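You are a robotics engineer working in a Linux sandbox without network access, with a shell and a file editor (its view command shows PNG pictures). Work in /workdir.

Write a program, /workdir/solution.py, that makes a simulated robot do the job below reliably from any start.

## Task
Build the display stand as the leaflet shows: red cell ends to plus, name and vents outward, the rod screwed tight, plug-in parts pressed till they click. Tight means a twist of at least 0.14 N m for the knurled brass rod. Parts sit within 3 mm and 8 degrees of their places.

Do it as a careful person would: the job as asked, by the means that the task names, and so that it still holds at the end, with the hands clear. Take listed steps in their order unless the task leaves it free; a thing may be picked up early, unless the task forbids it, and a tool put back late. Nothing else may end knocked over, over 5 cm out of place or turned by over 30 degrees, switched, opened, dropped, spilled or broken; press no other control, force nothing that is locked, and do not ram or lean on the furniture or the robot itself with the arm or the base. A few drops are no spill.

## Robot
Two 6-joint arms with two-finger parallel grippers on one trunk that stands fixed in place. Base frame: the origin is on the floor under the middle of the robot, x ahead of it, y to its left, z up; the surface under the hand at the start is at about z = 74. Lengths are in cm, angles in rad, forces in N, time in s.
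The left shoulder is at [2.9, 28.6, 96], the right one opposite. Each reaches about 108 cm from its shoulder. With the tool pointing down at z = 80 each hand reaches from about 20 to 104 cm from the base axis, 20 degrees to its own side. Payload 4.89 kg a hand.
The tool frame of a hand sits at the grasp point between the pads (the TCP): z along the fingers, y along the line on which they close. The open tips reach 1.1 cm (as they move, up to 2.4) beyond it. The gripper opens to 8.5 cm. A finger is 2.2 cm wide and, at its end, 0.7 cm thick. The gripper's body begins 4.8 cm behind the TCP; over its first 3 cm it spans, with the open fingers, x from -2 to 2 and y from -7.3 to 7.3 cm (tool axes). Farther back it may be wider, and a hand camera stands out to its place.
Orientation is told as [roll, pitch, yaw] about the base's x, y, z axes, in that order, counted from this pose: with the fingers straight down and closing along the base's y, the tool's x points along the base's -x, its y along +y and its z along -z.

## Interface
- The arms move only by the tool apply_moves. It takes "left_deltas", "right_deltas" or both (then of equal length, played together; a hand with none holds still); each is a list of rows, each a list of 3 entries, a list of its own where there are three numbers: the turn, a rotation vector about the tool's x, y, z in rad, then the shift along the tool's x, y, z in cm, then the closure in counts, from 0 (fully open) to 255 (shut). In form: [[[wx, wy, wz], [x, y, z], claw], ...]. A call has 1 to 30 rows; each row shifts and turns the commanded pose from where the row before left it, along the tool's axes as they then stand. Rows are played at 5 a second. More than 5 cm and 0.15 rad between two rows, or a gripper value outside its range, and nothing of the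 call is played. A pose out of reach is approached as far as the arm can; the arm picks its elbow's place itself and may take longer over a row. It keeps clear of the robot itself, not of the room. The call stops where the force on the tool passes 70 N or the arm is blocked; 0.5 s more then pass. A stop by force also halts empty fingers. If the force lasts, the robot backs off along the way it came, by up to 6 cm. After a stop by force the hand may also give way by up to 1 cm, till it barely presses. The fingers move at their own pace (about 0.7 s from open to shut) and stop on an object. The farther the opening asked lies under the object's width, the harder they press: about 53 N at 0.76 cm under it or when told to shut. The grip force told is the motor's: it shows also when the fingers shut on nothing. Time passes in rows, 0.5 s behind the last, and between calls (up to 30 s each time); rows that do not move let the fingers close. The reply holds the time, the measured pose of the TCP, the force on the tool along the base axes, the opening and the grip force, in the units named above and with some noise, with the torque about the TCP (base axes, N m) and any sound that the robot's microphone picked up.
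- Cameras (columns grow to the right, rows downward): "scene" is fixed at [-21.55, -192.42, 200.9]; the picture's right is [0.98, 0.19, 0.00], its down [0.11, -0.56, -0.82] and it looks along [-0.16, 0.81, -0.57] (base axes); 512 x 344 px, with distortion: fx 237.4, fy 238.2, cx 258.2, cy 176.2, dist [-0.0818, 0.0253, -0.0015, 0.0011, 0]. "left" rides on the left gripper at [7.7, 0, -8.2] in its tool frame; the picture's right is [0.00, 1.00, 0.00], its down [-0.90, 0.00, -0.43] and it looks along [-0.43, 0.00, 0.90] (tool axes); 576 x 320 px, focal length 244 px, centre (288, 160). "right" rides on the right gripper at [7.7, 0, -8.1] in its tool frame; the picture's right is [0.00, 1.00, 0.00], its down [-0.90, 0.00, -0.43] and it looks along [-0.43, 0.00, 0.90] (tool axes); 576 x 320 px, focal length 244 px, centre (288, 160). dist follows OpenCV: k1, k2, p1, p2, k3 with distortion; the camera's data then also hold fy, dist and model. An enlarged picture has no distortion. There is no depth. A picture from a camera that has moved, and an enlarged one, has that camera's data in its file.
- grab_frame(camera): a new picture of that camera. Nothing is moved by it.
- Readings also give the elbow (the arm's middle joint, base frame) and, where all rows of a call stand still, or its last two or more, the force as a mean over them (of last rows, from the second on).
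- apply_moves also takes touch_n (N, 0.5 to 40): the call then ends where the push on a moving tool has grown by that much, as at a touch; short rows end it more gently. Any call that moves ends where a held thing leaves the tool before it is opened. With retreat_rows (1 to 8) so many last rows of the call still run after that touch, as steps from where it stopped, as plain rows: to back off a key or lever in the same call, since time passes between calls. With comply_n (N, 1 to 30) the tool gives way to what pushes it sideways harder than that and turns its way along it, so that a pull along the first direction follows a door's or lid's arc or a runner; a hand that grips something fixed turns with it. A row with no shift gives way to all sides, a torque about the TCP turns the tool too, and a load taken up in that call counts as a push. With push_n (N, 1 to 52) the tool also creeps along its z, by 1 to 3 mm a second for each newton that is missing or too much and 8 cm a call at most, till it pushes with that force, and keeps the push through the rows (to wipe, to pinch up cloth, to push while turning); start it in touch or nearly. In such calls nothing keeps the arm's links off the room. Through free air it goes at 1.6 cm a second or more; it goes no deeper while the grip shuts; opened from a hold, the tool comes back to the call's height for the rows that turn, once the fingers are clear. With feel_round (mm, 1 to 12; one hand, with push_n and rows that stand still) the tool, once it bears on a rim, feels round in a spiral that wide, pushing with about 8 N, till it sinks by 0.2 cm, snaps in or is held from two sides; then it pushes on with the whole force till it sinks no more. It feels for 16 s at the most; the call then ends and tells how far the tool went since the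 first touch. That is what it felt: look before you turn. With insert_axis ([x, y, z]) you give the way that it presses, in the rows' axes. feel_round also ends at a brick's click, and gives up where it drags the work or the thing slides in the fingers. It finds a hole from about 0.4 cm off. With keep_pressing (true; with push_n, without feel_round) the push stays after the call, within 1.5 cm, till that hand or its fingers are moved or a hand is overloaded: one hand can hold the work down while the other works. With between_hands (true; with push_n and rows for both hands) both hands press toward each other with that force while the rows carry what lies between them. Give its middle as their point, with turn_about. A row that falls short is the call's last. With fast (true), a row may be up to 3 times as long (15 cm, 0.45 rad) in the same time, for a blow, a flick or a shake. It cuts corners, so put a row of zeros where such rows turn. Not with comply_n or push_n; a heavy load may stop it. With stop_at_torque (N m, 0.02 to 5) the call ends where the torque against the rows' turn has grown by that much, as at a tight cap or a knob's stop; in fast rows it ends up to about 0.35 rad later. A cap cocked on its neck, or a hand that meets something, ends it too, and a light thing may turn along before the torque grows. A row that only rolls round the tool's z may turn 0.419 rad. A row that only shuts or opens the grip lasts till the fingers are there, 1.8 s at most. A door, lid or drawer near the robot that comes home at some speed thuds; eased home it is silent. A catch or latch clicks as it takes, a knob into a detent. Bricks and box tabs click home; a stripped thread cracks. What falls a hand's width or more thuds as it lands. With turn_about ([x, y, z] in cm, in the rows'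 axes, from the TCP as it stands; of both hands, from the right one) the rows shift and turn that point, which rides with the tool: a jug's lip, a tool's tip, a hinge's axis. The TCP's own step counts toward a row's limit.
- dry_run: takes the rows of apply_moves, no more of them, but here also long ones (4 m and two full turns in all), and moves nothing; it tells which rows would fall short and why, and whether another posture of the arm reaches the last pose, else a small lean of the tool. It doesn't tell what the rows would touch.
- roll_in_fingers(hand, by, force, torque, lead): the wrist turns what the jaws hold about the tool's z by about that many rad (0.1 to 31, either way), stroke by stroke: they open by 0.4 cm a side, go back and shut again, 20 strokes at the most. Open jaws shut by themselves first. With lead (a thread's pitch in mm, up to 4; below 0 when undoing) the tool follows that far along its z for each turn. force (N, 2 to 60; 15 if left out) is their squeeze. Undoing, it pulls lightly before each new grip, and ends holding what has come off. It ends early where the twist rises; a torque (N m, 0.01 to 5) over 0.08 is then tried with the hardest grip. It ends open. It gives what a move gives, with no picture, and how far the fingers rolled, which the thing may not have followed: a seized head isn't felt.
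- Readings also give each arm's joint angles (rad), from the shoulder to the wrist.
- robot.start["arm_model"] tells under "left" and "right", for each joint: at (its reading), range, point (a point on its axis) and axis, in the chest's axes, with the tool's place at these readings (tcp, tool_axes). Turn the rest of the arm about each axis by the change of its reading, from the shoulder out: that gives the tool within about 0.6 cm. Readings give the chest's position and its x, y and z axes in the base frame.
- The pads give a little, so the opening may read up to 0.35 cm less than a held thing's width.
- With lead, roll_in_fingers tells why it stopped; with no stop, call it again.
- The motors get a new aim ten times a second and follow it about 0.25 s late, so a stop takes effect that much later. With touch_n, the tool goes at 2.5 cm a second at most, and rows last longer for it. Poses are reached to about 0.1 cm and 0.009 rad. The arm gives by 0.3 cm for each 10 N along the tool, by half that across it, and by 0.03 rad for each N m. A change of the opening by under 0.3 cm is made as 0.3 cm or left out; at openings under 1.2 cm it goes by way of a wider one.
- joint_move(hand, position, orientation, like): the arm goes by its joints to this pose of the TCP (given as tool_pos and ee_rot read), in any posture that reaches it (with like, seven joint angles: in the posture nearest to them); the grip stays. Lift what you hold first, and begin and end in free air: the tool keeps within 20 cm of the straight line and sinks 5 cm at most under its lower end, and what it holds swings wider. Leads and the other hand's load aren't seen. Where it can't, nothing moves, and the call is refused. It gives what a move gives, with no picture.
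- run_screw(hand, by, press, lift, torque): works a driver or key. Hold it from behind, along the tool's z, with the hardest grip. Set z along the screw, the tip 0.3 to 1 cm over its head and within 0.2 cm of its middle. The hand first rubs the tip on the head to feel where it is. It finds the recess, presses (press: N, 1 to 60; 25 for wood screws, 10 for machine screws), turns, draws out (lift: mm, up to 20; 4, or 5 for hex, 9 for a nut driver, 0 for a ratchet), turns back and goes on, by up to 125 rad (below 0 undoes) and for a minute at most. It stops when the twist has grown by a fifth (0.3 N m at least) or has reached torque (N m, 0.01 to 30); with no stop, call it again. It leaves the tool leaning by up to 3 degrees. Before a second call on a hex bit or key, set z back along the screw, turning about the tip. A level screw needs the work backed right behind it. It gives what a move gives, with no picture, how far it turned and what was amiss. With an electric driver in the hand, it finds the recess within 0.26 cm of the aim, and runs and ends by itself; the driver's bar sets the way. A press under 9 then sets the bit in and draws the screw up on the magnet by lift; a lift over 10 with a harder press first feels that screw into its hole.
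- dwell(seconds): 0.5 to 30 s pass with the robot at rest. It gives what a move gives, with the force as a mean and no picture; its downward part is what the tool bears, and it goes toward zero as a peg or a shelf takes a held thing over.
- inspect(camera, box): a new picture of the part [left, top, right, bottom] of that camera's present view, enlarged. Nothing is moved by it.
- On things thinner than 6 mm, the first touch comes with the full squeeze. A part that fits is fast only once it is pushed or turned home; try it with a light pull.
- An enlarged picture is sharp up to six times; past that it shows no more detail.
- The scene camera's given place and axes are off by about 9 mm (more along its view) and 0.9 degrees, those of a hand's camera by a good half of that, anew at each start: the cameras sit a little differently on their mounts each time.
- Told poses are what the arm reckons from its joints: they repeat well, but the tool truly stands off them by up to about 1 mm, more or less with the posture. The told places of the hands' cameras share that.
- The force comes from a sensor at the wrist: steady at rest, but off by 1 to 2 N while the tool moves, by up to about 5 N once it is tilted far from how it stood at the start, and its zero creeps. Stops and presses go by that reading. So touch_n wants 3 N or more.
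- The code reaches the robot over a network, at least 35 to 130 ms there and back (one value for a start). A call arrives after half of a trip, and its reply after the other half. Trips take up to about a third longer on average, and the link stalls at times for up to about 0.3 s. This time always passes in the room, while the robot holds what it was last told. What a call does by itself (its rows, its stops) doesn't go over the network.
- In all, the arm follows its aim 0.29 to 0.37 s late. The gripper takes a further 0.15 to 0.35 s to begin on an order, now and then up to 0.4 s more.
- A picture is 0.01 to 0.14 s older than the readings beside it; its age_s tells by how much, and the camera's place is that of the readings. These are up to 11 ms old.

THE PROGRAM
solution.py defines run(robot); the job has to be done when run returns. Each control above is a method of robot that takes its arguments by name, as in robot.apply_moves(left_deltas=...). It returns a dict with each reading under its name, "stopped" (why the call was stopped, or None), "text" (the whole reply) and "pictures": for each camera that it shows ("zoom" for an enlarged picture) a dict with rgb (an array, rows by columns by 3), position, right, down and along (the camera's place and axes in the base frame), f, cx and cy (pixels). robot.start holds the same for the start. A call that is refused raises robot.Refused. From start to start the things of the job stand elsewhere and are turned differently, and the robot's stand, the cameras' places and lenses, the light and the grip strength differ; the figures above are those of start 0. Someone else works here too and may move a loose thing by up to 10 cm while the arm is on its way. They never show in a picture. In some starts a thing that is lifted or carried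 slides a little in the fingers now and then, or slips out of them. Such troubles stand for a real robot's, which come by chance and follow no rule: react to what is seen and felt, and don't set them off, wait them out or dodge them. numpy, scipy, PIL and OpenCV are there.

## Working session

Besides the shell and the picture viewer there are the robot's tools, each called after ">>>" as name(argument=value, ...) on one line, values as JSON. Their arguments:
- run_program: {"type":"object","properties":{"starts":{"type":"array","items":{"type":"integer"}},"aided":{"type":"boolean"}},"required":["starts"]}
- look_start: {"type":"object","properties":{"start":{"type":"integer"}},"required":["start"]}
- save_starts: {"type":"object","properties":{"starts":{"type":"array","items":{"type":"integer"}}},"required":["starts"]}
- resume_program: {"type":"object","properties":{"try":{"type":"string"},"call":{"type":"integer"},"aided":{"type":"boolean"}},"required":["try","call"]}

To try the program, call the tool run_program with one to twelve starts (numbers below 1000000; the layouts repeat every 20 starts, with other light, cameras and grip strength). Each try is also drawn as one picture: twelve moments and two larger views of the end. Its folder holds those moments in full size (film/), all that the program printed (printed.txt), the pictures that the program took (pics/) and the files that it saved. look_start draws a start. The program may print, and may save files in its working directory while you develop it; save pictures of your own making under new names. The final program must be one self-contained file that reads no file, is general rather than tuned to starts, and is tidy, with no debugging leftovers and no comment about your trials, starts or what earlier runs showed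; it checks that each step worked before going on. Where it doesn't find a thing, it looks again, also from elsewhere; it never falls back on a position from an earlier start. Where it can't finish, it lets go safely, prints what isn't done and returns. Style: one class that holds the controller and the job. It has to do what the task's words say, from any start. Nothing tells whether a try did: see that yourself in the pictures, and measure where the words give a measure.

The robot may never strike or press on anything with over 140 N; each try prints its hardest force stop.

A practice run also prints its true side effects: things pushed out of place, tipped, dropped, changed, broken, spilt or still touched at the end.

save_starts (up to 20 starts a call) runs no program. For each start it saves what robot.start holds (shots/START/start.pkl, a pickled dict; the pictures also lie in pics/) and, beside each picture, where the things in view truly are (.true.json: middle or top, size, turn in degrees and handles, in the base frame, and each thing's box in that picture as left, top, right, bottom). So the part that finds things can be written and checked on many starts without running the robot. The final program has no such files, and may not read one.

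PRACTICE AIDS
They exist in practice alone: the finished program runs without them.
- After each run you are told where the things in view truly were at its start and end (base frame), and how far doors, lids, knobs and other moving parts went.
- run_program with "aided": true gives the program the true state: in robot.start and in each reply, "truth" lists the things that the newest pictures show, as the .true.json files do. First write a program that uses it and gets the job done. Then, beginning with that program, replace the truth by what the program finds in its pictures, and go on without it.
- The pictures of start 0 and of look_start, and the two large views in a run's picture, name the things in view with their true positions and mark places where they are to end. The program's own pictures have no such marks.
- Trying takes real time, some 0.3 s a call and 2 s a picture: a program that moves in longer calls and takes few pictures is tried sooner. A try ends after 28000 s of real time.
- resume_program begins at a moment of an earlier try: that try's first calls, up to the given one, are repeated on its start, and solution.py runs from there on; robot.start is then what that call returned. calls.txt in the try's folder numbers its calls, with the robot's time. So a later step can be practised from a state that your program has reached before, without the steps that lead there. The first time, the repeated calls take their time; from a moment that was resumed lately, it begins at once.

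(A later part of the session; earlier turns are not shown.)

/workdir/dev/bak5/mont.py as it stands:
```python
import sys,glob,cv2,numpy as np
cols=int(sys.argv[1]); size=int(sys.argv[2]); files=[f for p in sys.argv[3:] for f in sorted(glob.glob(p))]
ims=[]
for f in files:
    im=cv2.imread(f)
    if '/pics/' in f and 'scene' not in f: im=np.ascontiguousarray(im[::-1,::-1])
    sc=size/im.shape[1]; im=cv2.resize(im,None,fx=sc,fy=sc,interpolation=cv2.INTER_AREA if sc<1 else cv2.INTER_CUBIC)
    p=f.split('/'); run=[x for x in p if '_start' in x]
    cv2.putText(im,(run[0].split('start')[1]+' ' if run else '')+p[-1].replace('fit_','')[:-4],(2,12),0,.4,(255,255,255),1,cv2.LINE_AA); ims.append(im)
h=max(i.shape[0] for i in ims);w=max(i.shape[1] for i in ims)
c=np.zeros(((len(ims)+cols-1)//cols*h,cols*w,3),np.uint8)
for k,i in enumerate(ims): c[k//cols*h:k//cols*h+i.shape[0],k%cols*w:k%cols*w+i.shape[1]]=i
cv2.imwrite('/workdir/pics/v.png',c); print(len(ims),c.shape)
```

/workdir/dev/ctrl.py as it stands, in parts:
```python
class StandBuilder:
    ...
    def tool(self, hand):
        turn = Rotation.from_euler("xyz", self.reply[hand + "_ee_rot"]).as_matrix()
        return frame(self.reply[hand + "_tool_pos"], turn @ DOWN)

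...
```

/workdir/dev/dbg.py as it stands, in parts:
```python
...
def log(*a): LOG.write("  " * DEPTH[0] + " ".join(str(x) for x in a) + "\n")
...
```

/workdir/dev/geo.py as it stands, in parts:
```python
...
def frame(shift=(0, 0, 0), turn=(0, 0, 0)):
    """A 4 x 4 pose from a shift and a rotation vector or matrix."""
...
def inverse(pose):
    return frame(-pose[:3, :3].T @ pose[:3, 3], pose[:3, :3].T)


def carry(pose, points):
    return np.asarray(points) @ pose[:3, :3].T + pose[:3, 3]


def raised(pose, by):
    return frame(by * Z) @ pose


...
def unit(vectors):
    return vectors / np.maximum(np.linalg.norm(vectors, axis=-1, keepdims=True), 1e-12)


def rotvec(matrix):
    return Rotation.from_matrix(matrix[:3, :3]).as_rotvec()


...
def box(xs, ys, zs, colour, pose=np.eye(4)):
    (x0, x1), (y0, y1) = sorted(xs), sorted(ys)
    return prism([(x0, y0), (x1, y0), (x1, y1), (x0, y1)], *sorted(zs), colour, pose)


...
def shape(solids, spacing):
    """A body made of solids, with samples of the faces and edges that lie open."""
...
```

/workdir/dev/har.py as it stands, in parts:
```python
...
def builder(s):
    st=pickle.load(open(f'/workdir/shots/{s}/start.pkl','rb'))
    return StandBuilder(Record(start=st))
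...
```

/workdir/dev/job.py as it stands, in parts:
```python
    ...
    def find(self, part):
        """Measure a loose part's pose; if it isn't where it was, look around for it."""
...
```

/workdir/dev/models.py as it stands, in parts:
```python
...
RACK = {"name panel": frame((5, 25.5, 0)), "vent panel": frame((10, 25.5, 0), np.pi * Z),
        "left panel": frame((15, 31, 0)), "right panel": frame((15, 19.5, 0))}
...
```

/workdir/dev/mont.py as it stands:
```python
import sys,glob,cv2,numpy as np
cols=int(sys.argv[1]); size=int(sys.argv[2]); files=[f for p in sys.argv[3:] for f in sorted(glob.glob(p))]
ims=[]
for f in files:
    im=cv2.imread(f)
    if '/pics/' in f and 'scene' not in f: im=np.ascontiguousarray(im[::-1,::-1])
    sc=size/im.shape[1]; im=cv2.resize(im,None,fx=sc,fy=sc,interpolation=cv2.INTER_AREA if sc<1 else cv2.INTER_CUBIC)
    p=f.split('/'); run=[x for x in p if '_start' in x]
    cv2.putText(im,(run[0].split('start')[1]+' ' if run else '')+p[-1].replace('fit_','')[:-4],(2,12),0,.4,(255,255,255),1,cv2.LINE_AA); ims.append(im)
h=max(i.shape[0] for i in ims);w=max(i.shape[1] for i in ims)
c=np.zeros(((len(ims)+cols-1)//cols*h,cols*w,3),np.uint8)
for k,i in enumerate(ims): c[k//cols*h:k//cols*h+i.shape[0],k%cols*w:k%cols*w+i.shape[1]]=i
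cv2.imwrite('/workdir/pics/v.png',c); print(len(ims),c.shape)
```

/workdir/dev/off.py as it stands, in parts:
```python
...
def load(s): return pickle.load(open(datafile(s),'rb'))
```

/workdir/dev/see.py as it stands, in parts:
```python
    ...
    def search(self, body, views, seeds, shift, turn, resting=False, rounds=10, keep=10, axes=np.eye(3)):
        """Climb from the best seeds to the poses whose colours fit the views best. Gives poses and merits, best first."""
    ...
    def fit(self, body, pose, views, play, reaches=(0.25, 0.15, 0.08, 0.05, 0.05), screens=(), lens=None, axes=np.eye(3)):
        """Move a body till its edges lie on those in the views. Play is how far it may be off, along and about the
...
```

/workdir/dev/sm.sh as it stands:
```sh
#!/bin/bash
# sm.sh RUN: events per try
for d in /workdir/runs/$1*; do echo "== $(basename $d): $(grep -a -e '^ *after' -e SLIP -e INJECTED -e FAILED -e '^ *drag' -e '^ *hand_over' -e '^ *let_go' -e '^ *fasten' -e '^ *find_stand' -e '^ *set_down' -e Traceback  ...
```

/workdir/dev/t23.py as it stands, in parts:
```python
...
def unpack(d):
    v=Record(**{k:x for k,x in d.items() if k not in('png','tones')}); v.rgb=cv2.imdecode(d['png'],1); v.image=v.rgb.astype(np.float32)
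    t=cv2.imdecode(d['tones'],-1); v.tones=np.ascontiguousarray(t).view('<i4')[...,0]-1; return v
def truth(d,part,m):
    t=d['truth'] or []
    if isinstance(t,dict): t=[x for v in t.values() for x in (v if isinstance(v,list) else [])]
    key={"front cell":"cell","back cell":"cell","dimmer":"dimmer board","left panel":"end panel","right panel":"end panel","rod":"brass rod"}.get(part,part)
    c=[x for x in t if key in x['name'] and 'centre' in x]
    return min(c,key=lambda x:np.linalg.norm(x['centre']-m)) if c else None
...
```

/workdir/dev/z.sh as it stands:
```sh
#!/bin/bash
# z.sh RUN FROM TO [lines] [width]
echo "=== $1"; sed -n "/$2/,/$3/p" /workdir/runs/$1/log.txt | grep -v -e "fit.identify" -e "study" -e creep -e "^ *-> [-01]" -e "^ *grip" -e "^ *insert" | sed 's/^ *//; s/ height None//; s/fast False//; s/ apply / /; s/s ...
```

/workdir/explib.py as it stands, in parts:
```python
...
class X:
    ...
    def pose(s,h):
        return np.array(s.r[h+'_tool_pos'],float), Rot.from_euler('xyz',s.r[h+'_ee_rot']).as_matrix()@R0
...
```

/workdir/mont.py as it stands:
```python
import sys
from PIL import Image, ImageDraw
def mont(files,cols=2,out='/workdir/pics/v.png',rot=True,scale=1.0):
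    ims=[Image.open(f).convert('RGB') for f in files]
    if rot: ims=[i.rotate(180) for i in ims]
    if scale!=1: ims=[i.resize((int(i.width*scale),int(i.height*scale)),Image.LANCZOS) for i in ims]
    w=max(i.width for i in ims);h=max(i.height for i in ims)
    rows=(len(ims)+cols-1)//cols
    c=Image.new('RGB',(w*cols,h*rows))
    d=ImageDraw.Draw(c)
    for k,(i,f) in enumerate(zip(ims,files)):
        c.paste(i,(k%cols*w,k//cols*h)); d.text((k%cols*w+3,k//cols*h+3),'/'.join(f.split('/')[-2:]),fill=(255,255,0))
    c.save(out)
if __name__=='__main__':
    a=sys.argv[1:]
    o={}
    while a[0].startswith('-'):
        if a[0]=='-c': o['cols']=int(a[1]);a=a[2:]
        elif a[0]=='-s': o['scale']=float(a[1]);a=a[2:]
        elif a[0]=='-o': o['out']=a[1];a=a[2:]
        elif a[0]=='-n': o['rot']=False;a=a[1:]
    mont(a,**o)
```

```bash
cd /workdir/dev; ./sm.sh 021; ls /workdir/runs/021_start106 | grep -v "^fit_\|^weigh" | tr '\n' ' ' | cut -c1-900; ./z.sh 021_start106 "install name" "END" 50 170
```

```text
== 021_start100: .weight; dn; .dimmer?; dn; .dimmer?; .dimmer; .nameP?; .nameP; .flange^0.706; .flange; dn; .rod?; .rod; 
== 021_start101: .weight; dn; .dimmer?; .dimmer; dn; .rod?; .rod; 
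== 021_start102: .weight; dn; .dimmer?; dn; .dimmer?; .dimmer; 
== 021_start103: .weight; dn; .dimmer?; dn; .dimmer?; .dimmer; dn; .relay?; dn; .relay?; dn; .relay?; .relay; SLIP leftP [4.1 15.5 9.8]; hand_over leftP; .leftP; fasten rod; .rod; 
== 021_start104: SLIP weight [-.9 .5 12.7]; .weight; dn; .dimmer?; .dimmer; SLIP relay [-.6 18.4 12.7]; .relay; dn; .rod?; .rod; fasten rod; .rod; 
== 021_start105: SLIP weight [-.1 -.2 8.1]; .weight; dn; .dimmer?; .dimmer; SLIP nameP [5.1 25.5 6.3]; let_go; dn; .nameP?; .nameP; dn; .rod?; .rod; 
== 021_start106: .weight; SLIP backC [-2.8 15.5 4.8]; .backC; dn; .dimmer?; .dimmer; .nameP?; .nameP?; SLIP nameP [-6.3 -.8 7.4]; .nameP?; .nameP?; .nameP?; drag nameP; .nameP?; drag nameP; .nameP?; drag nameP; .nameP?; drag nameP; .nameP?; drag nameP; .nameP?; drag nameP; .nameP?; drag nameP; .nameP?; drag nameP; .nameP?; 
== 021_start107: .weight; dn; .dimmer?; dn; .dimmer?; .dimmer?; dn; .dimmer?; .dimmer; dn; .relay?; dn; .relay?; dn; .relay?; .relay; .nameP^1.891; .nameP; .flange^0.780; .flange; dn; .rod?; .rod; 
== 021_start108: .weight; dn; .dimmer?; dn; .dimmer?; .dimmer; dn; .relay?; dn; .relay?; .relay; .nameP?; .nameP; dn; .rod?; .rod; 
== 021_start109: .weight; dn; .dimmer?; .dimmer; dn; .relay?; .relay; dn; .rod?; .rod; 
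calls.txt case_0119_id_cell.pkl case_0224_id_longpanel.pkl case_0255_id_longpanel.pkl case_0291_id_longpanel.pkl case_0306_id_longpanel.pkl case_0321_id_longpanel.pkl case_0336_id_longpanel.pkl case_0351_id_longpanel.pkl case_0366_id_longpanel.pkl case_0374_id_longpanel.pkl case_0379_spot_longpanel.pkl case_0385_id_longpanel.pkl case_0400_id_longpanel.pkl case_0415_id_longpanel.pkl case_0430_id_longpanel.pkl case_0445_id_longpanel.pkl case_0460_id_longpanel.pkl case_0475_id_longpanel.pkl ck_back_cell_113.pkl ck_back_cell_98.pkl ck_dimmer_140.pkl ck_dimmer_161.pkl ck_front_cell_72.pkl ck_name_panel_218.pkl ck_name_panel_249.pkl ck_name_panel_285.pkl ck_name_panel_300.pkl ck_name_panel_315.pkl ck_name_panel_330.pkl ck_name_panel_345.pkl ck_name_panel_360.pkl ck_name_panel_394.pkl ck_name_panel_409.pkl ck_name_panel_424.pkl ck_name_panel_439.pkl ck_name_panel_454.pkl ck_name_panel_469.pkl c
=== 021_start106
install nameP @218
fit[way_round] LP #224 0.91 0.38 [. . .]
fit[way_round] LP #224 0.92 0.35 [. . .]
fit[way_round] LP #224 0.89 0.31 [. . .]
fit[way_round] LP #224 0.89 0.36 [. . .]
marks 0.73 y
found nameP <[76.99 27.45 74.87] 0> 
plan left seat w0.6 take<[76.99 24.15 79.71] 180> give<[67.24 -1.33 80.71] 180> 
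gl LP #227 1.00 0.42 [.018 -.002 .]
gl LP #230 1.00 0.21 [.01 -.006 .001]
weigh LP #233 0.85 0.08 [-. .02 .03] [-. -. -.01] 
weigh LP #235 0.87 0.10 [.02 . .02] [-. -. .] 
rf stand #236 0.82 0.39 [.004 -.002 -.016]
settle x3 p[67.2 -1.36 85.65]
#240 t447 l n30 push6 comp1 p[67.25 -1.51 83.87] f[0.2, 2.3, 5.3] w0.59 
#241 t454 l n30 push6 comp1 p[67.26 -1.49 83.86] f[-0.4, 2.1, 5.8] w0.59 
#242 t471 l n8 push9 feel1.5 p[67.27 -1.52 83.85] f[-4.4, 4.7, 9.5] w0.59 went: [0.02, -0.03, -0.01]
#243 t478 l n30 push7 comp1 p[66.96 -1.41 83.84] f[1.2, 1.0, 6.4] w0.59 
#244 t494 l n8 push9 feel2.0 p[66.58 -.79 81.14] f[0.4, 0.1, 1.6] w0.59 went: [-0.42, 0.63, -2.71] | stopped in row 8: it sank and bears again, or is held from two sides
#245 t497 l n11 push8 comp1 p[66.56 -.89 80.96] f[-0.9, -1.3, 7.3] w0.59 
#246 t500 l n10 push8 comp1 p[66.51 -.9 80.94] f[-2.3, 1.4, 9.6] w0.59 
after nameP  
fit[way_round] LP #255 0.96 0.40 [-. -. -.]
fit[way_round] LP #255 0.96 0.39 [-. -. -.]
fit[way_round] LP #255 0.93 0.36 [-. -. -.]
fit[way_round] LP #255 0.93 0.41 [-. -. -.]
marks 0.74 y
found nameP <[65.98 2.09 75.71] 7> 
plan left seat w0.6 take<[65.84 5.83 80.21] 173> give<[67.24 5.27 80.7] 180> 
gl LP #258 1.00 0.46 [.002 -.013 .]
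gl LP #261 0.96 0.12 [-.006 .008 .001]
weigh LP #264 0.92 0.07 [-.06 -.01 .03] [. -. -.] 
weigh LP #266 0.89 0.05 [-.05 . .01] [. . .] 
rf stand #267 0.86 0.32 [.028 -.066 .007]
settle x5 p[67.36 5.21 85.71]
#273 t564 l n30 push6 comp1 p[67.27 5.2 84.06] f[0.2, 1.0, 2.9] w0.59 
#274 t571 l n30 push6 comp1 p[67.3 5.39 83.19] f[0.2, 1.5, 3.8] w0.59 
#275 t576 l n25 push6 comp1 p[67.29 5.57 82.66] f[0.1, 1.2, 4.9] w0.59 
#276 t581 l n21 push6 comp1 p[67.27 5.62 82.44] f[-0.3, 0.1, 4.2] w0.59 
#277 t586 l n20 push6 comp1 p[67.28 5.62 82.42] f[-0.6, 0.2, 5.5] w0.59 
#278 t603 l n8 push9 feel1.5 p[67.21 5.58 82.] f[1.1, -6.9, 7.6] w0.65 went: [-0.08, -0.06, -0.44]
#279 t607 l n17 push7 comp1 p[66.88 5.56 82.] f[-3.7, -0.5, 6.8] w0.59 
#280 t624 l n8 push9 feel2.0 p[66.52 5.53 81.8] f[-0.5, -0.8, 8.0] w0.59 went: [-0.35, -0.04, -0.2]
#281 t628 l n15 push8 comp1 p[66.48 5.51 81.76] f[-0.2, 1.0, 7.9] w0.59 
#282 t644 l n8 push9 feel2.5 p[66.47 4.92 81.24] f[-0.5, 0.2, 9.8] w0.59 went: [-0.02, -0.59, -0.53]
after nameP  
fit[way_round] LP #291 0.78 0.18 [. . .]
fit[way_round] LP #291 0.78 0.17 [. . .]
fit[way_round] LP #291 0.78 0.16 [. . .]
fit[way_round] LP #291 0.78 0.15 [. . .]
```

```bash
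cd /workdir/dev; sed -i 's/-e "fit.identify"/-e "fit.identify" -e way_round -e "^ *marks"/' z.sh; for s in 100 107 108; do ./z.sh 021_start$s "install name" "after name" 15 120 | tail -n +5; done; for d in /workdir/runs/021* /workdir/runs/019*; do echo $(basename $d) $(sed -n '/install name/,/after name/p' $d/log.txt | grep -a -m1 -A1 "settle" | sed 's/apply.*comp1//; s/w0.*//; s/#[0-9]* t[0-9]*//'); done
```

```text
gl LP #229 1.00 0.36 [.011 -.04 .]
gl LP #232 1.00 0.09 [.003 .017 .001]
weigh LP #235 1.00 0.07 [-.07 .04 .02] [-. -. -.] 
weigh LP #237 0.82 0.13 [-.06 .05 -.25] [-. -. -.] 
rf stand #238 0.86 0.37 [.024 .003 .013]
settle x1 p[67.4 -6.46 86.01]
#240 t480 l n30 push6 comp1 p[67.35 -6.39 84.16] f[0.1, -1.1, 1.7] w0.59 
#241 t487 l n30 push6 comp1 p[67.33 -6.56 82.8] f[-0.3, -1.2, 3.5] w0.59 
#242 t492 l n20 push6 comp1 p[67.37 -6.62 82.36] f[-0.3, -1.3, 4.1] w0.59 
#243 t496 l n17 push6 comp1 p[67.36 -6.7 82.04] f[-0.7, -1.6, 5.9] w0.59 
#244 t499 l n15 push6 comp1 p[67.36 -6.69 82.04] f[-0.5, -1.3, 5.8] w0.59 
#245 t516 l n8 push9 feel1.5 p[67.31 -6.54 81.99] f[1.5, -5.4, 8.2] w0.59 went: [-0.07, 0.13, -0.05]
gl LP #335 1.00 0.42 [-.016 .016 .]
gl LP #338 0.98 0.25 [.034 -.007 .001]
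weigh LP #341 0.96 0.09 [.06 -.02 -.01] [. . -.] 
weigh LP #343 0.78 0.15 [.07 .02 -.] [. . .01] 
rf stand #344 0.86 0.37 [-.017 .002 -.003]
settle x3 p[52.07 3.73 85.65]
#348 t698 l n30 push6 comp1 p[52.08 3.7 83.31] f[0.6, -0.6, 3.0] w0.6 
#349 t704 l n26 push6 comp1 p[52.08 3.62 82.46] f[0.2, 0.2, 4.0] w0.6 
#350 t709 l n20 push6 comp1 p[52.06 3.6 82.1] f[0.7, 0.3, 4.1] w0.6 
#351 t713 l n18 push6 comp1 p[52.05 3.61 81.94] f[0.6, 0.7, 5.5] w0.6 
#352 t717 l n17 push6 comp1 p[52.05 3.61 81.94] f[0.6, 0.6, 5.3] w0.6 
#353 t734 l n8 push9 feel1.5 p[52.06 3.65 81.93] f[-0.8, 1.8, 6.5] w0.6 went: [0.01, 0.05, -0.01]
gl LP #280 1.00 0.40 [.036 -.03 .]
gl LP #283 0.98 0.11 [.033 .004 .]
weigh LP #286 0.94 0.05 [.02 .01 -.02] [. . -.] 
weigh LP #288 0.80 0.11 [.03 -. -.02] [. . .] 
rf stand #289 0.82 0.35 [-.011 -.008 -.008]
settle x5 p[67.16 -6.29 85.74]
#295 t570 l n30 push6 comp1 p[67.17 -6.33 83.43] f[0.1, -0.8, 2.5] w0.61 
#296 t575 l n26 push6 comp1 p[67.17 -6.41 82.82] f[0.5, 0.0, 5.0] w0.61 
#297 t581 l n22 push6 comp1 p[67.15 -6.44 82.42] f[-0.4, 0.4, 3.9] w0.61 
#298 t585 l n19 push6 comp1 p[67.19 -6.48 81.92] f[0.1, 1.0, 6.8] w0.61 
#299 t589 l n16 push6 comp1 p[67.27 -6.44 81.85] f[0.0, 0.7, 5.9] w0.61 
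#300 t606 l n8 push9 feel1.5 p[67.28 -6.47 81.84] f[-1.0, -0.3, 10.0] w0.61 went: [0.01, -0.02, 0.0]
021_start100 settle x1 off [.01 . .04] rot [-.003 .001 .002] p[67.4 -6.46 86.01] p[67.35 -6.39 84.16] f[0.1, -1.1, 1.7]
021_start101 settle x1 off [.02 -.01 .01] rot [-.002 -.003 -.] p[62.23 -1.33 85.73] p[62.26 -1.32 83.23] f[0.0, 0.4, 1.3]
021_start102 settle x3 off [-.01 .03 -.] rot [.002 .002 -.] p[62.17 -6.25 85.7] p[62.22 -6.31 80.71] f[0.9, -0.7, 5.4]
021_start103 settle x4 off [-.01 .02 -.01] rot [. .002 .] p[57.25 -6.33 85.79] p[57.2 -6.39 81.39] f[1.3, 1.1, 4.1]
021_start104 settle x5 off [-.04 -.03 -.01] rot [-.009 -.001 .006] p[57.22 -11.36 85.75] p[57.29 -11.39 80.82] f[-0.7, 1.1, 4.6]
021_start105 settle x4 off [-.01 .01 .01] rot [-. .002 .001] p[57.19 -1.34 85.65] p[57.25 -1.27 83.98] f[-0.7, 0.8, 4.9]
021_start106 settle x3 off [.03 -.04 .19] rot [.006 -.003 -.] p[67.2 -1.36 85.65] p[67.25 -1.51 83.87] f[0.2, 2.3, 5.3]
021_start107 settle x3 off [.02 -.01 .03] rot [-.002 -. .003] p[52.07 3.73 85.65] p[52.08 3.7 83.31] f[0.6, -0.6, 3.0]
021_start108 settle x5 off [-.05 -.05 -.05] rot [-.001 -.001 .001] p[67.16 -6.29 85.74] p[67.17 -6.33 83.43] f[0.1, -0.8, 2.5]
021_start109 settle x1 off [-.01 -.02 -.04] rot [.004 -.001 .001] p[72.29 -11.32 85.71] p[72.24 -11.33 80.69] f[1.2, 0.4, 5.2]
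019_start20 settle x1 off [-.01 -.01 -.01] rot [-.006 -.003 .001] p[67.32 -6.37 85.57] p[67.28 -6.34 80.66] f[-0.6, 3.0, 6.1]
019_start21 settle x5 off [. .03 .04] rot [-.005 -.003 -.004] p[62.18 -1.33 85.59] p[62.12 -1.35 80.61] f[-0.1, -0.3, 7.4]
019_start22 settle x5 off [-.01 -.02 -.] rot [-.006 -.001 -.004] p[62.23 -6.37 85.67] p[62.2 -6.38 80.73] f[2.2, 0.5, 6.1]
019_start23 settle x5 off [.01 -.01 -.01] rot [-.001 .001 -.002] p[57.29 -6.45 85.75] p[57.22 -6.42 80.76] f[0.3, -0.1, 4.1]
019_start24 settle x5 off [.01 -.01 .03] rot [. -.004 .001] p[57.25 -11.2 85.69] p[57.3 -11.22 80.71] f[1.6, -1.4, 4.2]
019_start25 settle x1 off [-.03 -.03 -.] rot [. -.001 .] p[57.18 -1.38 85.83] p[57.28 -1.38 80.77] f[-0.5, 1.7, 4.7]
019_start26 settle x1 off [-. .04 -.08] rot [-.002 -.003 .001] p[67.24 -1.3 85.65] p[67.25 -1.25 80.66] f[-0.1, 0.3, 1.3]
019_start27 settle x4 off [-.02 -.04 .02] rot [.003 -.001 -.004] p[52.17 3.68 85.71] p[52.25 3.73 80.64] f[0.2, 0.1, 5.0]
019_start30 settle x1 off [.01 -. -.02] rot [-.003 -.005 .001] p[62.19 -6.42 85.42] p[62.25 -6.44 80.75] f[-1.5, 1.5, 6.5]
019_start31 settle x2 off [-.01 .02 .03] rot [-.004 -.001 -.004] p[57.24 -11.51 85.67] p[57.2 -11.5 80.75] f[1.6, 2.3, 6.2]
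019_start33 settle x2 off [-.02 .01 .02] rot [. -.001 -.004] p[57.24 -1.44 85.65] p[57.25 -1.44 80.69] f[-1.6, 1.8, 5.2]
019_start38 settle x3 off [.04 -.04 -.01] rot [.005 -.001 -.] p[52.27 -1.25 85.64] p[52.17 -1.21 80.72] f[1.2, -2.2, 3.6]
```

```bash
cd /workdir/dev; cat > pn.py <<'E'
import sys,glob,re
for run in sys.argv[1:]:
  for part in ('name panel','vent panel','left panel','right panel','lid','flange','weight'):
    out=[]
    for d in sorted(glob.glob(f'/workdir/runs/{run}*')):
        s=open(d+'/log.txt',errors='ignore').read(); i=s.find('install '+part)
        if i<0: continue
        s=s[i:]; s=s[:s.find('after '+part)]
        if 'SLIP' in s: continue
        m=re.search(r'settle .* p\[\S+ \S+ (\S+)\]\n.*comp1 p\[\S+ \S+ (\S+)\]',s)
        if m: out.append(f'{float(m[1])-float(m[2]):.1f}')
    print(run,part,*out)
E
python3 pn.py 019 020 021; diff <(sed -n '/def weigh_up/,/def close_in/p' bak6/job.py) <(sed -n '/def weigh_up/,/def close_in/p' job.py) | cut -c1-200 | head -30
```

```text
019 name panel 4.9 5.0 4.9 5.0 5.0 5.1 5.0 5.1 4.7 4.9 5.0 4.9
019 vent panel 5.0 5.0 5.0 4.9 4.9 5.0 4.2 5.0 4.8 4.9 5.0 4.7
019 left panel 5.0 5.0 5.0 4.9 5.0 4.6 3.1 5.0 4.4 5.0 4.8 5.1
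019 right panel 5.0 5.0 5.0 5.0 5.0 5.0 3.6 5.0 4.9 5.0 4.7 4.9
019 lid 2.1 4.2 4.3 2.1 2.1 2.7 2.1 4.3 4.3 2.2 4.2 4.3
019 flange 2.4 2.5 2.0 2.4 2.4 2.2 2.5 2.4 2.5 2.5 2.4
019 weight 7.5 7.1 2.0 2.0 2.0 2.1 7.2 7.6 2.1 3.4
020 name panel 5.0 4.5 5.1 5.0 4.1 5.0 1.5
020 vent panel 4.5 5.0 3.8 4.9
020 left panel 3.5 4.2 4.9 5.1 5.0
020 right panel 4.0 5.0 5.1 5.1 5.0 3.0
020 lid 2.1 4.3 3.4 2.1 0.8 4.3
020 flange 2.4 2.1 2.5 2.2 2.5 2.5 2.2 2.1
020 weight 2.1 7.9 5.0 3.6 2.5 2.1 7.6 2.9
021 name panel 1.9 2.5 5.0 4.4 4.9 1.8 2.3 2.3 5.0
021 vent panel 5.0 2.3 5.1 5.0 5.0 4.9 5.0 5.1 5.0
021 left panel 4.9 2.5 5.1 5.0 4.9 5.0 5.0 5.1
021 right panel 5.0 2.7 5.1 5.0 4.9 5.0 5.0 5.1 5.0
021 lid 4.3 4.3 2.1 2.0 3.2 4.1 4.2 2.9 4.4
021 flange 2.0 2.0 2.5 2.5 2.3 2.5 2.0 2.5 2.5
021 weight 2.1 7.0 3.1 4.6 3.4 5.9 8.0 2.0
9c9
<         for slide, turn in product((0, 0.3, 0.6), (0, -0.08, 0.08)):
---
>         for slide, turn in [(0, 0), *product((0.1, 0.35, 0.6), (0, -0.08, 0.08))]:
11c11
<             play = [0.02 if turn else 0.004, 0.05, 0.3, 0.001, 0.1 if turn else 0.001, 0.01]
---
>             play = [0.02 if turn else 0.002, 0.003, 0.3 if slide else 0.002, 0.001, 0.1 if turn else 0.001, 0.002]
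13c13,14
<             fits.append((share + 0.3 * self.match(body, found, [view]) - 0.03 * (slide > 0) - 0.12 * (turn != 0), found))
---
>             risen = (carry(pose, body.middle) - carry(found, body.middle)) @ down > 0.15
>             fits.append((share + 0.3 * self.match(body, found, [view]) - 0.04 * (slide > 0) - 0.2 * (turn != 0) - risen, found))
```

```bash
cd /workdir/dev; cat > t25.py <<'E'
from t23 import *
b=builder(0); old=shape([box((-0.3,0.3),(-9.1,9.1),(0,4.4),'wood')],.2)
for run in sorted(glob.glob(f'/workdir/runs/{sys.argv[1]}*')):
  ds=[d for d in (pickle.load(open(f,'rb')) for f in sorted(glob.glob(run+'/weigh_*.pkl'))) if d['part']==sys.argv[2]][:2]
  if len(ds)<2: continue
  g0=ds[0]['grip']; txt=run[-3:]
  def show(g): e=inverse(g0)@g; return f" x{carry(e,[0,0,2.2])[0]:+.2f} z{carry(e,[0,0,2.2])[2]-2.2:+.2f} yaw{1000*rotvec(e)[2]:+3.0f}"
  for d in ds:
    v=unpack(d['view']); p=b.parts[d['part']]; pose=v.tool@g0
    r=max((b.fit(p.body,raised(pose,-s),[v],[.05,.004,.3,.001,.001,.02],(0.2,0.12,0.08,0.05,0.04),axes=pose[:3,:3]) for s in (0,.3,.6)),key=lambda r:r[1])
    txt+=' | free'+show(inverse(v.tool)@r[0])+f' {r[1]:.2f}'
  print(txt,'| used',show(ds[1]['result']))
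E
export OMP_NUM_THREADS=1 OPENBLAS_NUM_THREADS=1; python3 t25.py 021 "name panel"; python3 t25.py 021 "vent panel"; python3 mont.py 4 330 "/workdir/runs/021_start107/fit_034[13]*weigh*" "/workdir/runs/021_start100/fit_023[57]*weigh*"  "/workdir/runs/021_start107/fit_0344*" "/workdir/runs/021_start107/fit_0338*" "/workdir/runs/021_start106/fit_023[35]*weigh*"
```

```text
100 | free x-0.02 z+0.16 yaw -0 0.99 | free x-0.03 z+0.17 yaw -0 1.00 | used  x-0.13 z-0.23 yaw +7
101 | free x+0.01 z-0.06 yaw +2 1.00 | free x+0.01 z-0.06 yaw +2 0.96 | used  x-0.01 z+0.01 yaw +4
102 | free x-0.01 z+0.05 yaw -1 0.94 | free x-0.01 z+0.06 yaw -0 1.00 | used  x+0.04 z-0.04 yaw -6
103 | free x+0.04 z+0.18 yaw -1 0.92 | free x+0.04 z+0.16 yaw -1 1.00 | used  x+0.04 z-0.01 yaw -1
104 | free x+0.04 z+0.09 yaw -1 1.00 | free x+0.04 z+0.09 yaw -1 0.94 | used  x+0.03 z+0.04 yaw -1
105 | free x+0.06 z-0.02 yaw -0 0.91 | free x+0.05 z-0.03 yaw +3 0.95 | used  x+0.06 z+0.06 yaw +2
106 | free x+0.07 z+0.03 yaw +1 0.91 | free x+0.07 z-0.07 yaw +1 0.86 | used  x+0.02 z+0.05 yaw +6
107 | free x+0.04 z+0.09 yaw +2 0.98 | free x+0.05 z+0.10 yaw +1 1.00 | used  x+0.13 z-0.01 yaw -7
108 | free x-0.01 z+0.15 yaw +8 1.00 | free x-0.01 z+0.20 yaw +9 1.00 | used  x+0.04 z-0.04 yaw +1
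109 | free x-0.04 z+0.12 yaw -2 1.00 | free x-0.04 z+0.12 yaw -1 1.00 | used  x-0.05 z-0.02 yaw -2
100 | free x-0.02 z+0.34 yaw -1 1.00 | free x-0.03 z+0.29 yaw -0 1.00 | used  x-0.07 z+0.05 yaw +4
101 | free x+0.01 z-0.05 yaw +1 0.99 | free x+0.02 z-0.08 yaw +1 0.94 | used  x+0.04 z+0.01 yaw -2
102 | free x-0.01 z-0.02 yaw +0 0.99 | free x+0.04 z-0.00 yaw -8 0.83 | used  x+0.02 z-0.04 yaw -4
103 | free x+0.04 z-0.06 yaw -1 0.96 | free x+0.05 z+0.01 yaw -2 0.96 | used  x+0.05 z-0.08 yaw -2
104 | free x+0.03 z+0.06 yaw -1 0.97 | free x+0.03 z+0.10 yaw -1 1.00 | used  x+0.03 z-0.00 yaw -0
105 | free x+0.05 z-0.05 yaw -1 0.98 | free x+0.05 z+0.02 yaw -1 0.97 | used  x+0.03 z-0.03 yaw +2
107 | free x+0.05 z+0.10 yaw +1 0.94 | free x+0.05 z+0.10 yaw +1 0.99 | used  x+0.07 z+0.00 yaw -1
108 | free x-0.01 z+0.20 yaw +8 0.97 | free x+0.01 z+0.30 yaw +7 0.95 | used  x-0.01 z+0.01 yaw +8
109 | free x-0.05 z+0.25 yaw -1 1.00 | free x-0.04 z+0.28 yaw -2 1.00 | used  x-0.03 z+0.07 yaw -4
8 (660, 1320, 3)
```

View /workdir/pics/v.png

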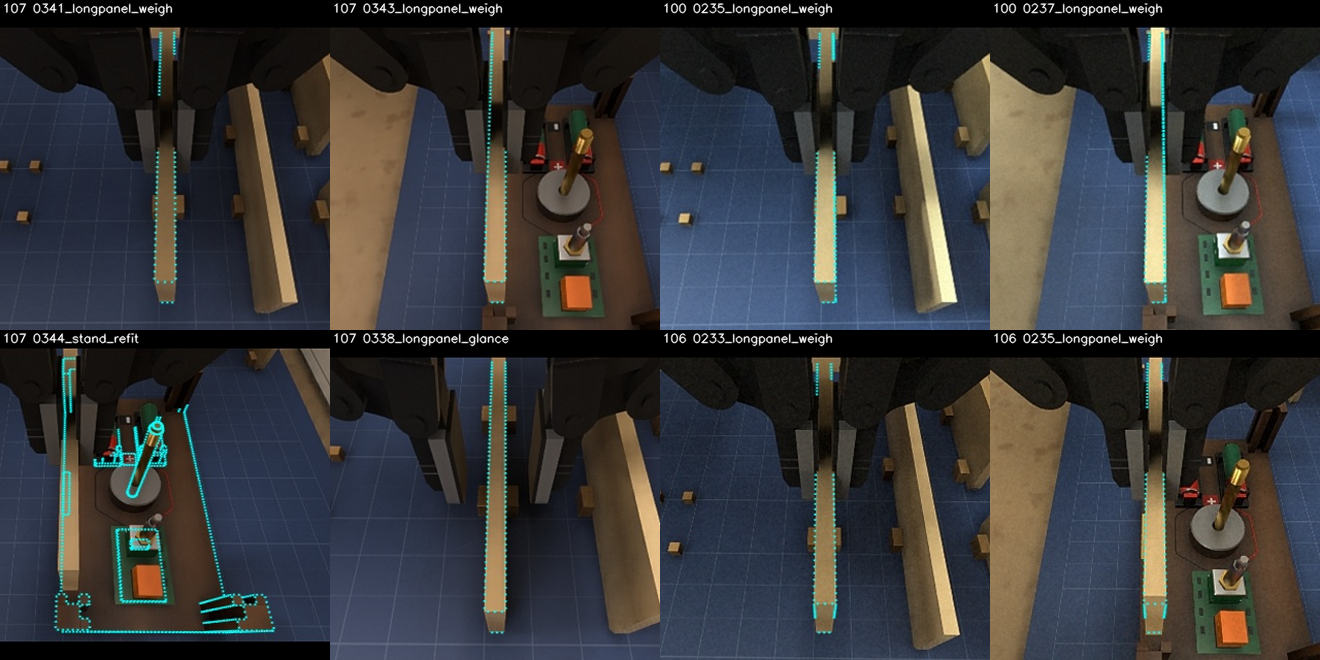

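```bash
cd /workdir/dev; cat > t26.py <<'E'
from t23 import *
b=builder(0); rows=collections.defaultdict(list)
def free(p,v,g0):
    tool=v.tool; pose=tool@g0; pads=carry(tool,1.5*Z); down=unit(tool[2,1]*tool[:3,1]-Z); axes=np.c_[np.cross(tool[:3,1],down),tool[:3,1],down]; fits=[]
    body=Record(**{**p.body.__dict__,'middle':carry(inverse(pose),pads)})
    for s,t in product((0,.3,.6),(0,-.06,.06)):
        st=frame(pads+s*down,t*tool[:3,1])@frame(-pads)@pose
        f,sh=b.fit(body,st,[v],[float(sys.argv[1]),.05,.3,.001,float(sys.argv[2]),.02],(0.2,0.12,0.08,0.05,0.04),axes=axes)
        e=f@inverse(pose); turn=rotvec(e)@tool[:3,1]; sl=(carry(e,pads)-pads)@axes
        fits.append((sh-.2*abs(turn)-.02*abs(sl[2]),sh,turn,sl,f))
    return max(fits,key=lambda r:r[0])[1:]
for run in sorted(glob.glob('/workdir/runs/019*')+glob.glob('/workdir/runs/02[01]*')):
  for name in RACK:
    ds=[d for d in (pickle.load(open(f,'rb')) for f in sorted(glob.glob(run+'/weigh_*.pkl'))) if d['part']==name][:2]
    for k,d in enumerate(ds):
        v=unpack(d['view']); p=b.parts[name]; sh,turn,sl,f=free(p,v,ds[0]['grip']); t=truth(d,name,carry(f,p.body.middle))
        rows[p.kind].append((turn,*sl,sh))
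        if abs(turn)>.03 or (t and t['tilt']>0): print(run[14:],name,k,f'{sh:.2f} turn {np.degrees(turn):.1f} slide',sl.round(2),t and (t['tilt'],(t['centre']-carry(f,p.body.middle)).round(2)))
for k,r in rows.items(): print(k,len(r),np.median(r,0),np.percentile(np.abs(r),85,axis=0))
E
export OMP_NUM_THREADS=1 OPENBLAS_NUM_THREADS=1; python3 t26.py .03 .03 | sed 's/array//; s/ panel//; s/_start/:/' | tail -40; grep -a -A7 "drag name" /workdir/runs/021_start106/log.txt | head -20 | cut -c1-170
```

```text
019:30 name 1 0.98 turn -2.2 slide [ 0.02 -0.04 -0.33] (0, ([ 0.01, -0.06, -0.43]))
019:30 vent 0 0.95 turn -4.0 slide [ 0.02 -0.04 -0.16] (0, ([-0.01,  0.18, -0.4 ]))
019:30 vent 1 0.91 turn -4.7 slide [ 0.03 -0.04 -0.32] (0, ([-0.03,  0.21, -0.62]))
019:30 right 1 0.93 turn 0.3 slide [ 0.02 -0.07 -0.03] (1, ([ 0.06,  0.02, -0.04]))
019:31 left 1 0.79 turn 3.0 slide [ 0.   -0.01  0.12] (0, ([ 0.04,  0.06, -0.21]))
019:31 right 1 0.83 turn 3.2 slide [0.02 0.07 0.07] (0, ([ 0.16, -0.02,  0.19]))
020:32 name 0 0.89 turn -2.2 slide [-0.02 -0.06 -0.35] (0, ([-0.09, -0.08, -0.54]))
020:32 name 1 0.27 turn 2.3 slide [-0.   -0.01 -0.43] (64, ([-1.31, -4.18,  0.21]))
020:32 vent 1 0.90 turn -0.2 slide [-0.   -0.07  0.  ] (7, ([ 0.01, -0.06, -0.09]))
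020:32 right 0 0.94 turn -0.2 slide [ 0.01 -0.1  -0.05] (12, ([-0.04, -0.06,  0.  ]))
020:32 right 1 0.90 turn 0.0 slide [ 0.03 -0.09 -0.08] (2, ([-0.11,  0.02, -0.06]))
020:35 name 0 0.97 turn 2.8 slide [ 0.02 -0.03  0.02] (0, ([-0.06,  0.06,  0.23]))
020:35 name 1 0.97 turn 1.8 slide [ 0.03 -0.03 -0.05] (0, ([-0.02,  0.03,  0.09]))
020:35 vent 0 0.96 turn 2.7 slide [ 0.03 -0.03 -0.06] (0, ([0.01, 0.01, 0.08]))
020:35 vent 1 0.97 turn 2.3 slide [ 0.03 -0.03  0.01] (0, ([-0.02, -0.02,  0.15]))
020:35 left 0 0.94 turn 0.5 slide [ 0.01 -0.03 -0.03] (1, ([-0.06,  0.11, -0.01]))
020:35 left 1 0.07 turn 0.0 slide [-0.   -0.05 -0.05] (90, ([ 0.17, -3.36,  0.79]))
020:37 vent 0 0.80 turn 2.1 slide [ 0.01 -0.03 -0.08] (0, ([0.07, 0.02, 0.13]))
020:39 vent 1 0.12 turn -0.1 slide [ 0.   -0.03 -0.13] (65, ([ 1.04, -5.17, -2.  ]))
020:39 left 1 0.81 turn -0.0 slide [ 0.01  0.03 -0.06] (1, ([ 0.07, -0.04,  0.07]))
020:39 right 1 0.03 turn 0.1 slide [-0. -0. -0.] (88, ([-2.2 ,  0.59,  1.15]))
020:40 name 0 0.78 turn 2.3 slide [ 0.02  0.05 -0.18] (0, ([ 0.05,  0.09, -0.06]))
020:40 name 1 0.98 turn -2.5 slide [ 0.02  0.04 -0.11] (0, ([ 0.08, -0.09, -0.29]))
020:40 left 1 0.89 turn -0.4 slide [ 0.01  0.04 -0.1 ] (1, ([ 0.07, -0.01, -0.04]))
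020:46 left 1 0.02 turn 0.1 slide [-0.    0.03  0.61] (90, ([-1.11, -2.91,  1.51]))
020:46 right 0 0.91 turn 0.3 slide [ 0.01 -0.03 -0.2 ] (1, ([ 0.02,  0.05, -0.01]))
020:47 name 0 0.90 turn 2.9 slide [ 0.01  0.06 -0.02] (1, ([0.07, 0.03, 0.23]))
020:47 name 1 0.96 turn 2.3 slide [ 0.02  0.05 -0.02] (0, ([0.05, 0.02, 0.2 ]))
020:48 name 0 0.89 turn 1.9 slide [ 0.01  0.02 -0.05] (0, ([-0.03,  0.11,  0.1 ]))
020:48 name 1 0.95 turn -3.0 slide [-0.    0.02  0.16] (0, ([-0.02,  0.03, -0.34]))
020:48 vent 1 0.85 turn 2.4 slide [-0.01 -0.01 -0.49] (0, ([-0.02,  0.  , -0.38]))
020:48 left 1 0.80 turn 4.9 slide [ 0.01 -0.   -0.33] (0, ([ 0.14,  0.06, -0.34]))
020:48 right 0 0.77 turn 4.7 slide [-0.    0.01 -0.4 ] (0, ([ 0.01, -0.08, -0.26]))
020:53 name 1 1.00 turn 2.1 slide [ 0.    0.04 -0.07] (3, ([ 0.01,  0.03, -0.09]))
020:53 left 1 0.70 turn -3.6 slide [0.01 0.04 0.05] (0, ([1.1 , 0.37, 0.11]))
021:104 name 1 0.95 turn 1.8 slide [ 0.   -0.03 -0.32] None
021:105 name 1 0.97 turn 5.7 slide [ 0.01 -0.05  0.1 ] None
021:106 name 1 0.90 turn 3.9 slide [-0.02 -0.07 -0.04] None
long 130 [ 0.     0.015 -0.014 -0.098  0.962] [0.041 0.029 0.048 0.211 1.   ]
end 127 [ 0.001  0.008 -0.003 -0.03   0.942] [0.009 0.031 0.054 0.128 0.997]
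  drag name panel @351
    fit[glance] long panel #354 share 0.62 match 0.27 moved [.028 .042 -.001] [. . -.]
    #357 t816 apply l n8 push7 p[63.35 1.36 77.86] f[-0.2, 0.6, 6.3] w0.0 
  after name panel height None fast False 
  study name panel @360
    fit[way_round] long panel #366 share 0.50 match 0.30 moved [-. . -.] [. . .]
    fit[way_round] long panel #366 share 0.50 match 0.30 moved [-. . -.] [. . .]
    fit[way_round] long panel #366 share 0.50 match 0.26 moved [-. . -.] [. . .]
--
  drag name panel @385
    fit[glance] long panel #388 share 0.65 match 0.30 moved [-.002 .042 -.] [-. -. -.001]
    #391 t912 apply l n8 push7 p[64.02 1.69 77.86] f[-1.3, 0.7, 7.9] w0.0 
  after name panel height None fast False 
  study name panel @394
    fit[way_round] long panel #400 share 0.73 match 0.32 moved [. . -.] [-. -. -.]
    fit[way_round] long panel #400 share 0.73 match 0.35 moved [. . .] [-. -. -.]
    fit[way_round] long panel #400 share 0.74 match 0.31 moved [. . -.] [-. . .]
--
  drag name panel @400
    fit[glance] long panel #403 share 0.62 match 0.31 moved [.005 .065 -.] [. -. -.001]
```

```bash
cd /workdir/dev; sed -n '355,362p;391,394p' /workdir/runs/021_start106/calls.txt | cut -c1-260; grep -a "found name" /workdir/runs/021_start106/log.txt | cut -c1-70 | tail -11; ./z.sh 021_start103 "install rod" "install knob" 40 230 | grep -v "^gl\|^rf\|^weigh\|^plan" | cut -c1-250; ./z.sh 021_start104 "install rod" "install knob" 40 330 | grep "roll_"; ./z.sh 021_start100 "install flange" "install rod" 16 130 | tail -n 11
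```

```text
355 811.1 s apply_moves
356 813.2 s apply_moves
357 815.5 s apply_moves
358 820.5 s apply_moves
359 821.5 s apply_moves
360 823.3 s apply_moves
361 825.3 s apply_moves
362 825.3 s inspect
391 911.5 s apply_moves
392 916.5 s apply_moves
393 917.4 s apply_moves
394 919.3 s apply_moves
  found name panel <[63.14 1.79 75.62] 80> height None 
  found name panel <[62.72 1.83 75.72] 82> height None 
  found name panel <[62.32 1.81 75.55] 81> height None 
  found name panel <[61.41 1.64 75.11] 88> height None 
  found name panel <[61.37 1.67 75.03] 88> height None 
  found name panel <[61.37 1.51 75.03] 88> height None 
  found name panel <[61.35 1.74 75.04] 88> height None 
  found name panel <[61.34 1.75 75.07] 88> height None 
  found name panel <[61.32 1.73 75.08] 88> height None 
  found name panel <[61.31 1.77 75.07] 88> height None 
  found name panel <[61.33 1.72 75.03] 88> height None 
=== 021_start103
install rod @490
found rod <[60.02 -27.03 74.86] 0> 
settle x2 p[62.08 -3.07 92.31]
#511 t978 r n15 push4 comp1 p[62.01 -3.02 91.67] f[-0.3, 0.9, 3.6] w1.05 
screw @512
{'stopped': None, 'time': 1045.8, 'right_tool_pos': [62.03, -3.03, 91.33], 'right_ee_rot': [-0.002, 0.0, -2.267], 'right_force': [0.3, 1.0, 0.2], 'right_mean force': [0.2, 0.96, 0.2], 'right_wrist_torque': [-0.15, 0.02, 0.03], 'ri
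#513 t1046 roll_ r n0 by20 forc30 torq0.22 lead1.25 p[62.03 -3.03 91.33] f[0.3, 1.0, 0.2] w1.64 fingers rolled: 17.977 | strokes: 7
{'stopped': 'it turns too hard, or the strokes slip, at about 0.21 N m', 'time': 1121.3, 'right_tool_pos': [62.04, -2.97, 91.06], 'right_ee_rot': [0.0, -0.002, -1.981], 'right_force': [0.4, 0.9, 0.9], 'right_mean force': [0.43, 1.
#514 t1121 roll_ r n0 by20 forc30 torq0.22 lead1.25 p[62.04 -2.97 91.06] f[0.4, 0.9, 0.9] w1.71 fingers rolled: 14.992 | strokes: 7 | stopped: it turns too hard, or the strokes slip, at about 0.21 N m
-> False 345s
after rod height -0.000  
found rod <[62.02 -3.05 83.1] 0> height -0.042 
fasten rod @523
screw @529
{'stopped': 'the twist at the wrist rose to the torque asked for', 'time': 1159.5, 'right_tool_pos': [62.02, -3.02, 90.96], 'right_ee_rot': [0.0, 0.0, -0.656], 'right_force': [-0.1, 0.3, 0.8], 'right_mean force': [-0.29, 0.3, 0.94
#530 t1160 roll_ r n0 by20 forc30 torq0.22 lead1.25 p[62.02 -3.02 90.96] f[-0.1, 0.3, 0.8] w1.64 fingers rolled: 0.611 | strokes: 2 | stopped: the twist at the wrist rose to the torque asked for
after rod height -0.042 fast True 
install knob @532
#486 t1025 roll_ r n0 by20 forc30 torq0.22 lead1.25 p[62.08 -8.1 91.44] f[0.1, 0.0, 1.4] w1.64 fingers rolled: 17.977 | strokes: 7
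#487 t1089 roll_ r n0 by20 forc30 torq0.22 lead1.25 p[62.17 -8.13 91.23] f[0.4, 0.1, 0.9] w1.64 fingers rolled: 15.708 | strokes: 6
#488 t1130 roll_ r n0 by20 forc30 torq0.22 lead1.25 p[62.03 -8.06 91.27] f[0.2, 0.0, 1.4] w1.64 fingers rolled: 4.154 | strokes: 4 | stopped: it turns too hard, or the strokes slip, at about 0.21 N m
#504 t1166 roll_ r n0 by20 forc30 torq0.22 lead1.25 p[62.13 -8.12 91.] f[0.3, -0.1, 0.5] w1.64 fingers rolled: 0.454 | strokes: 2 | stopped: the twist at the wrist rose to the torque asked for
weigh flange #395 0.97 0.72 [-.05 .04 -.03] [-. -. .] 
weigh flange #397 0.68 0.84 [-.05 .02 .07] [-. -. .] 
rf stand #398 0.69 -0.66 [-.006 .005 .002]
settle x4 p[72.15 -3.05 87.12]
#403 t824 r n25 push6 comp1 p[72.11 -3.03 85.08] f[0.1, 1.3, 5.4] w3.39 
#404 t826 r n10 push6 comp1 p[72.1 -3.03 85.08] f[0.1, 1.5, 5.5] w3.39 
#405 t829 r n10 push7 comp1 p[72.1 -3.03 85.08] f[0.1, 1.5, 5.5] w3.39 
#406 t832 r n10 push8 comp1 p[72.1 -3.03 85.08] f[-0.3, 1.1, 7.6] w3.39 
after flange height 0.706  
found flange <[72.11 -3.01 82.06] 0> height -0.007 
after flange height -0.007  
```

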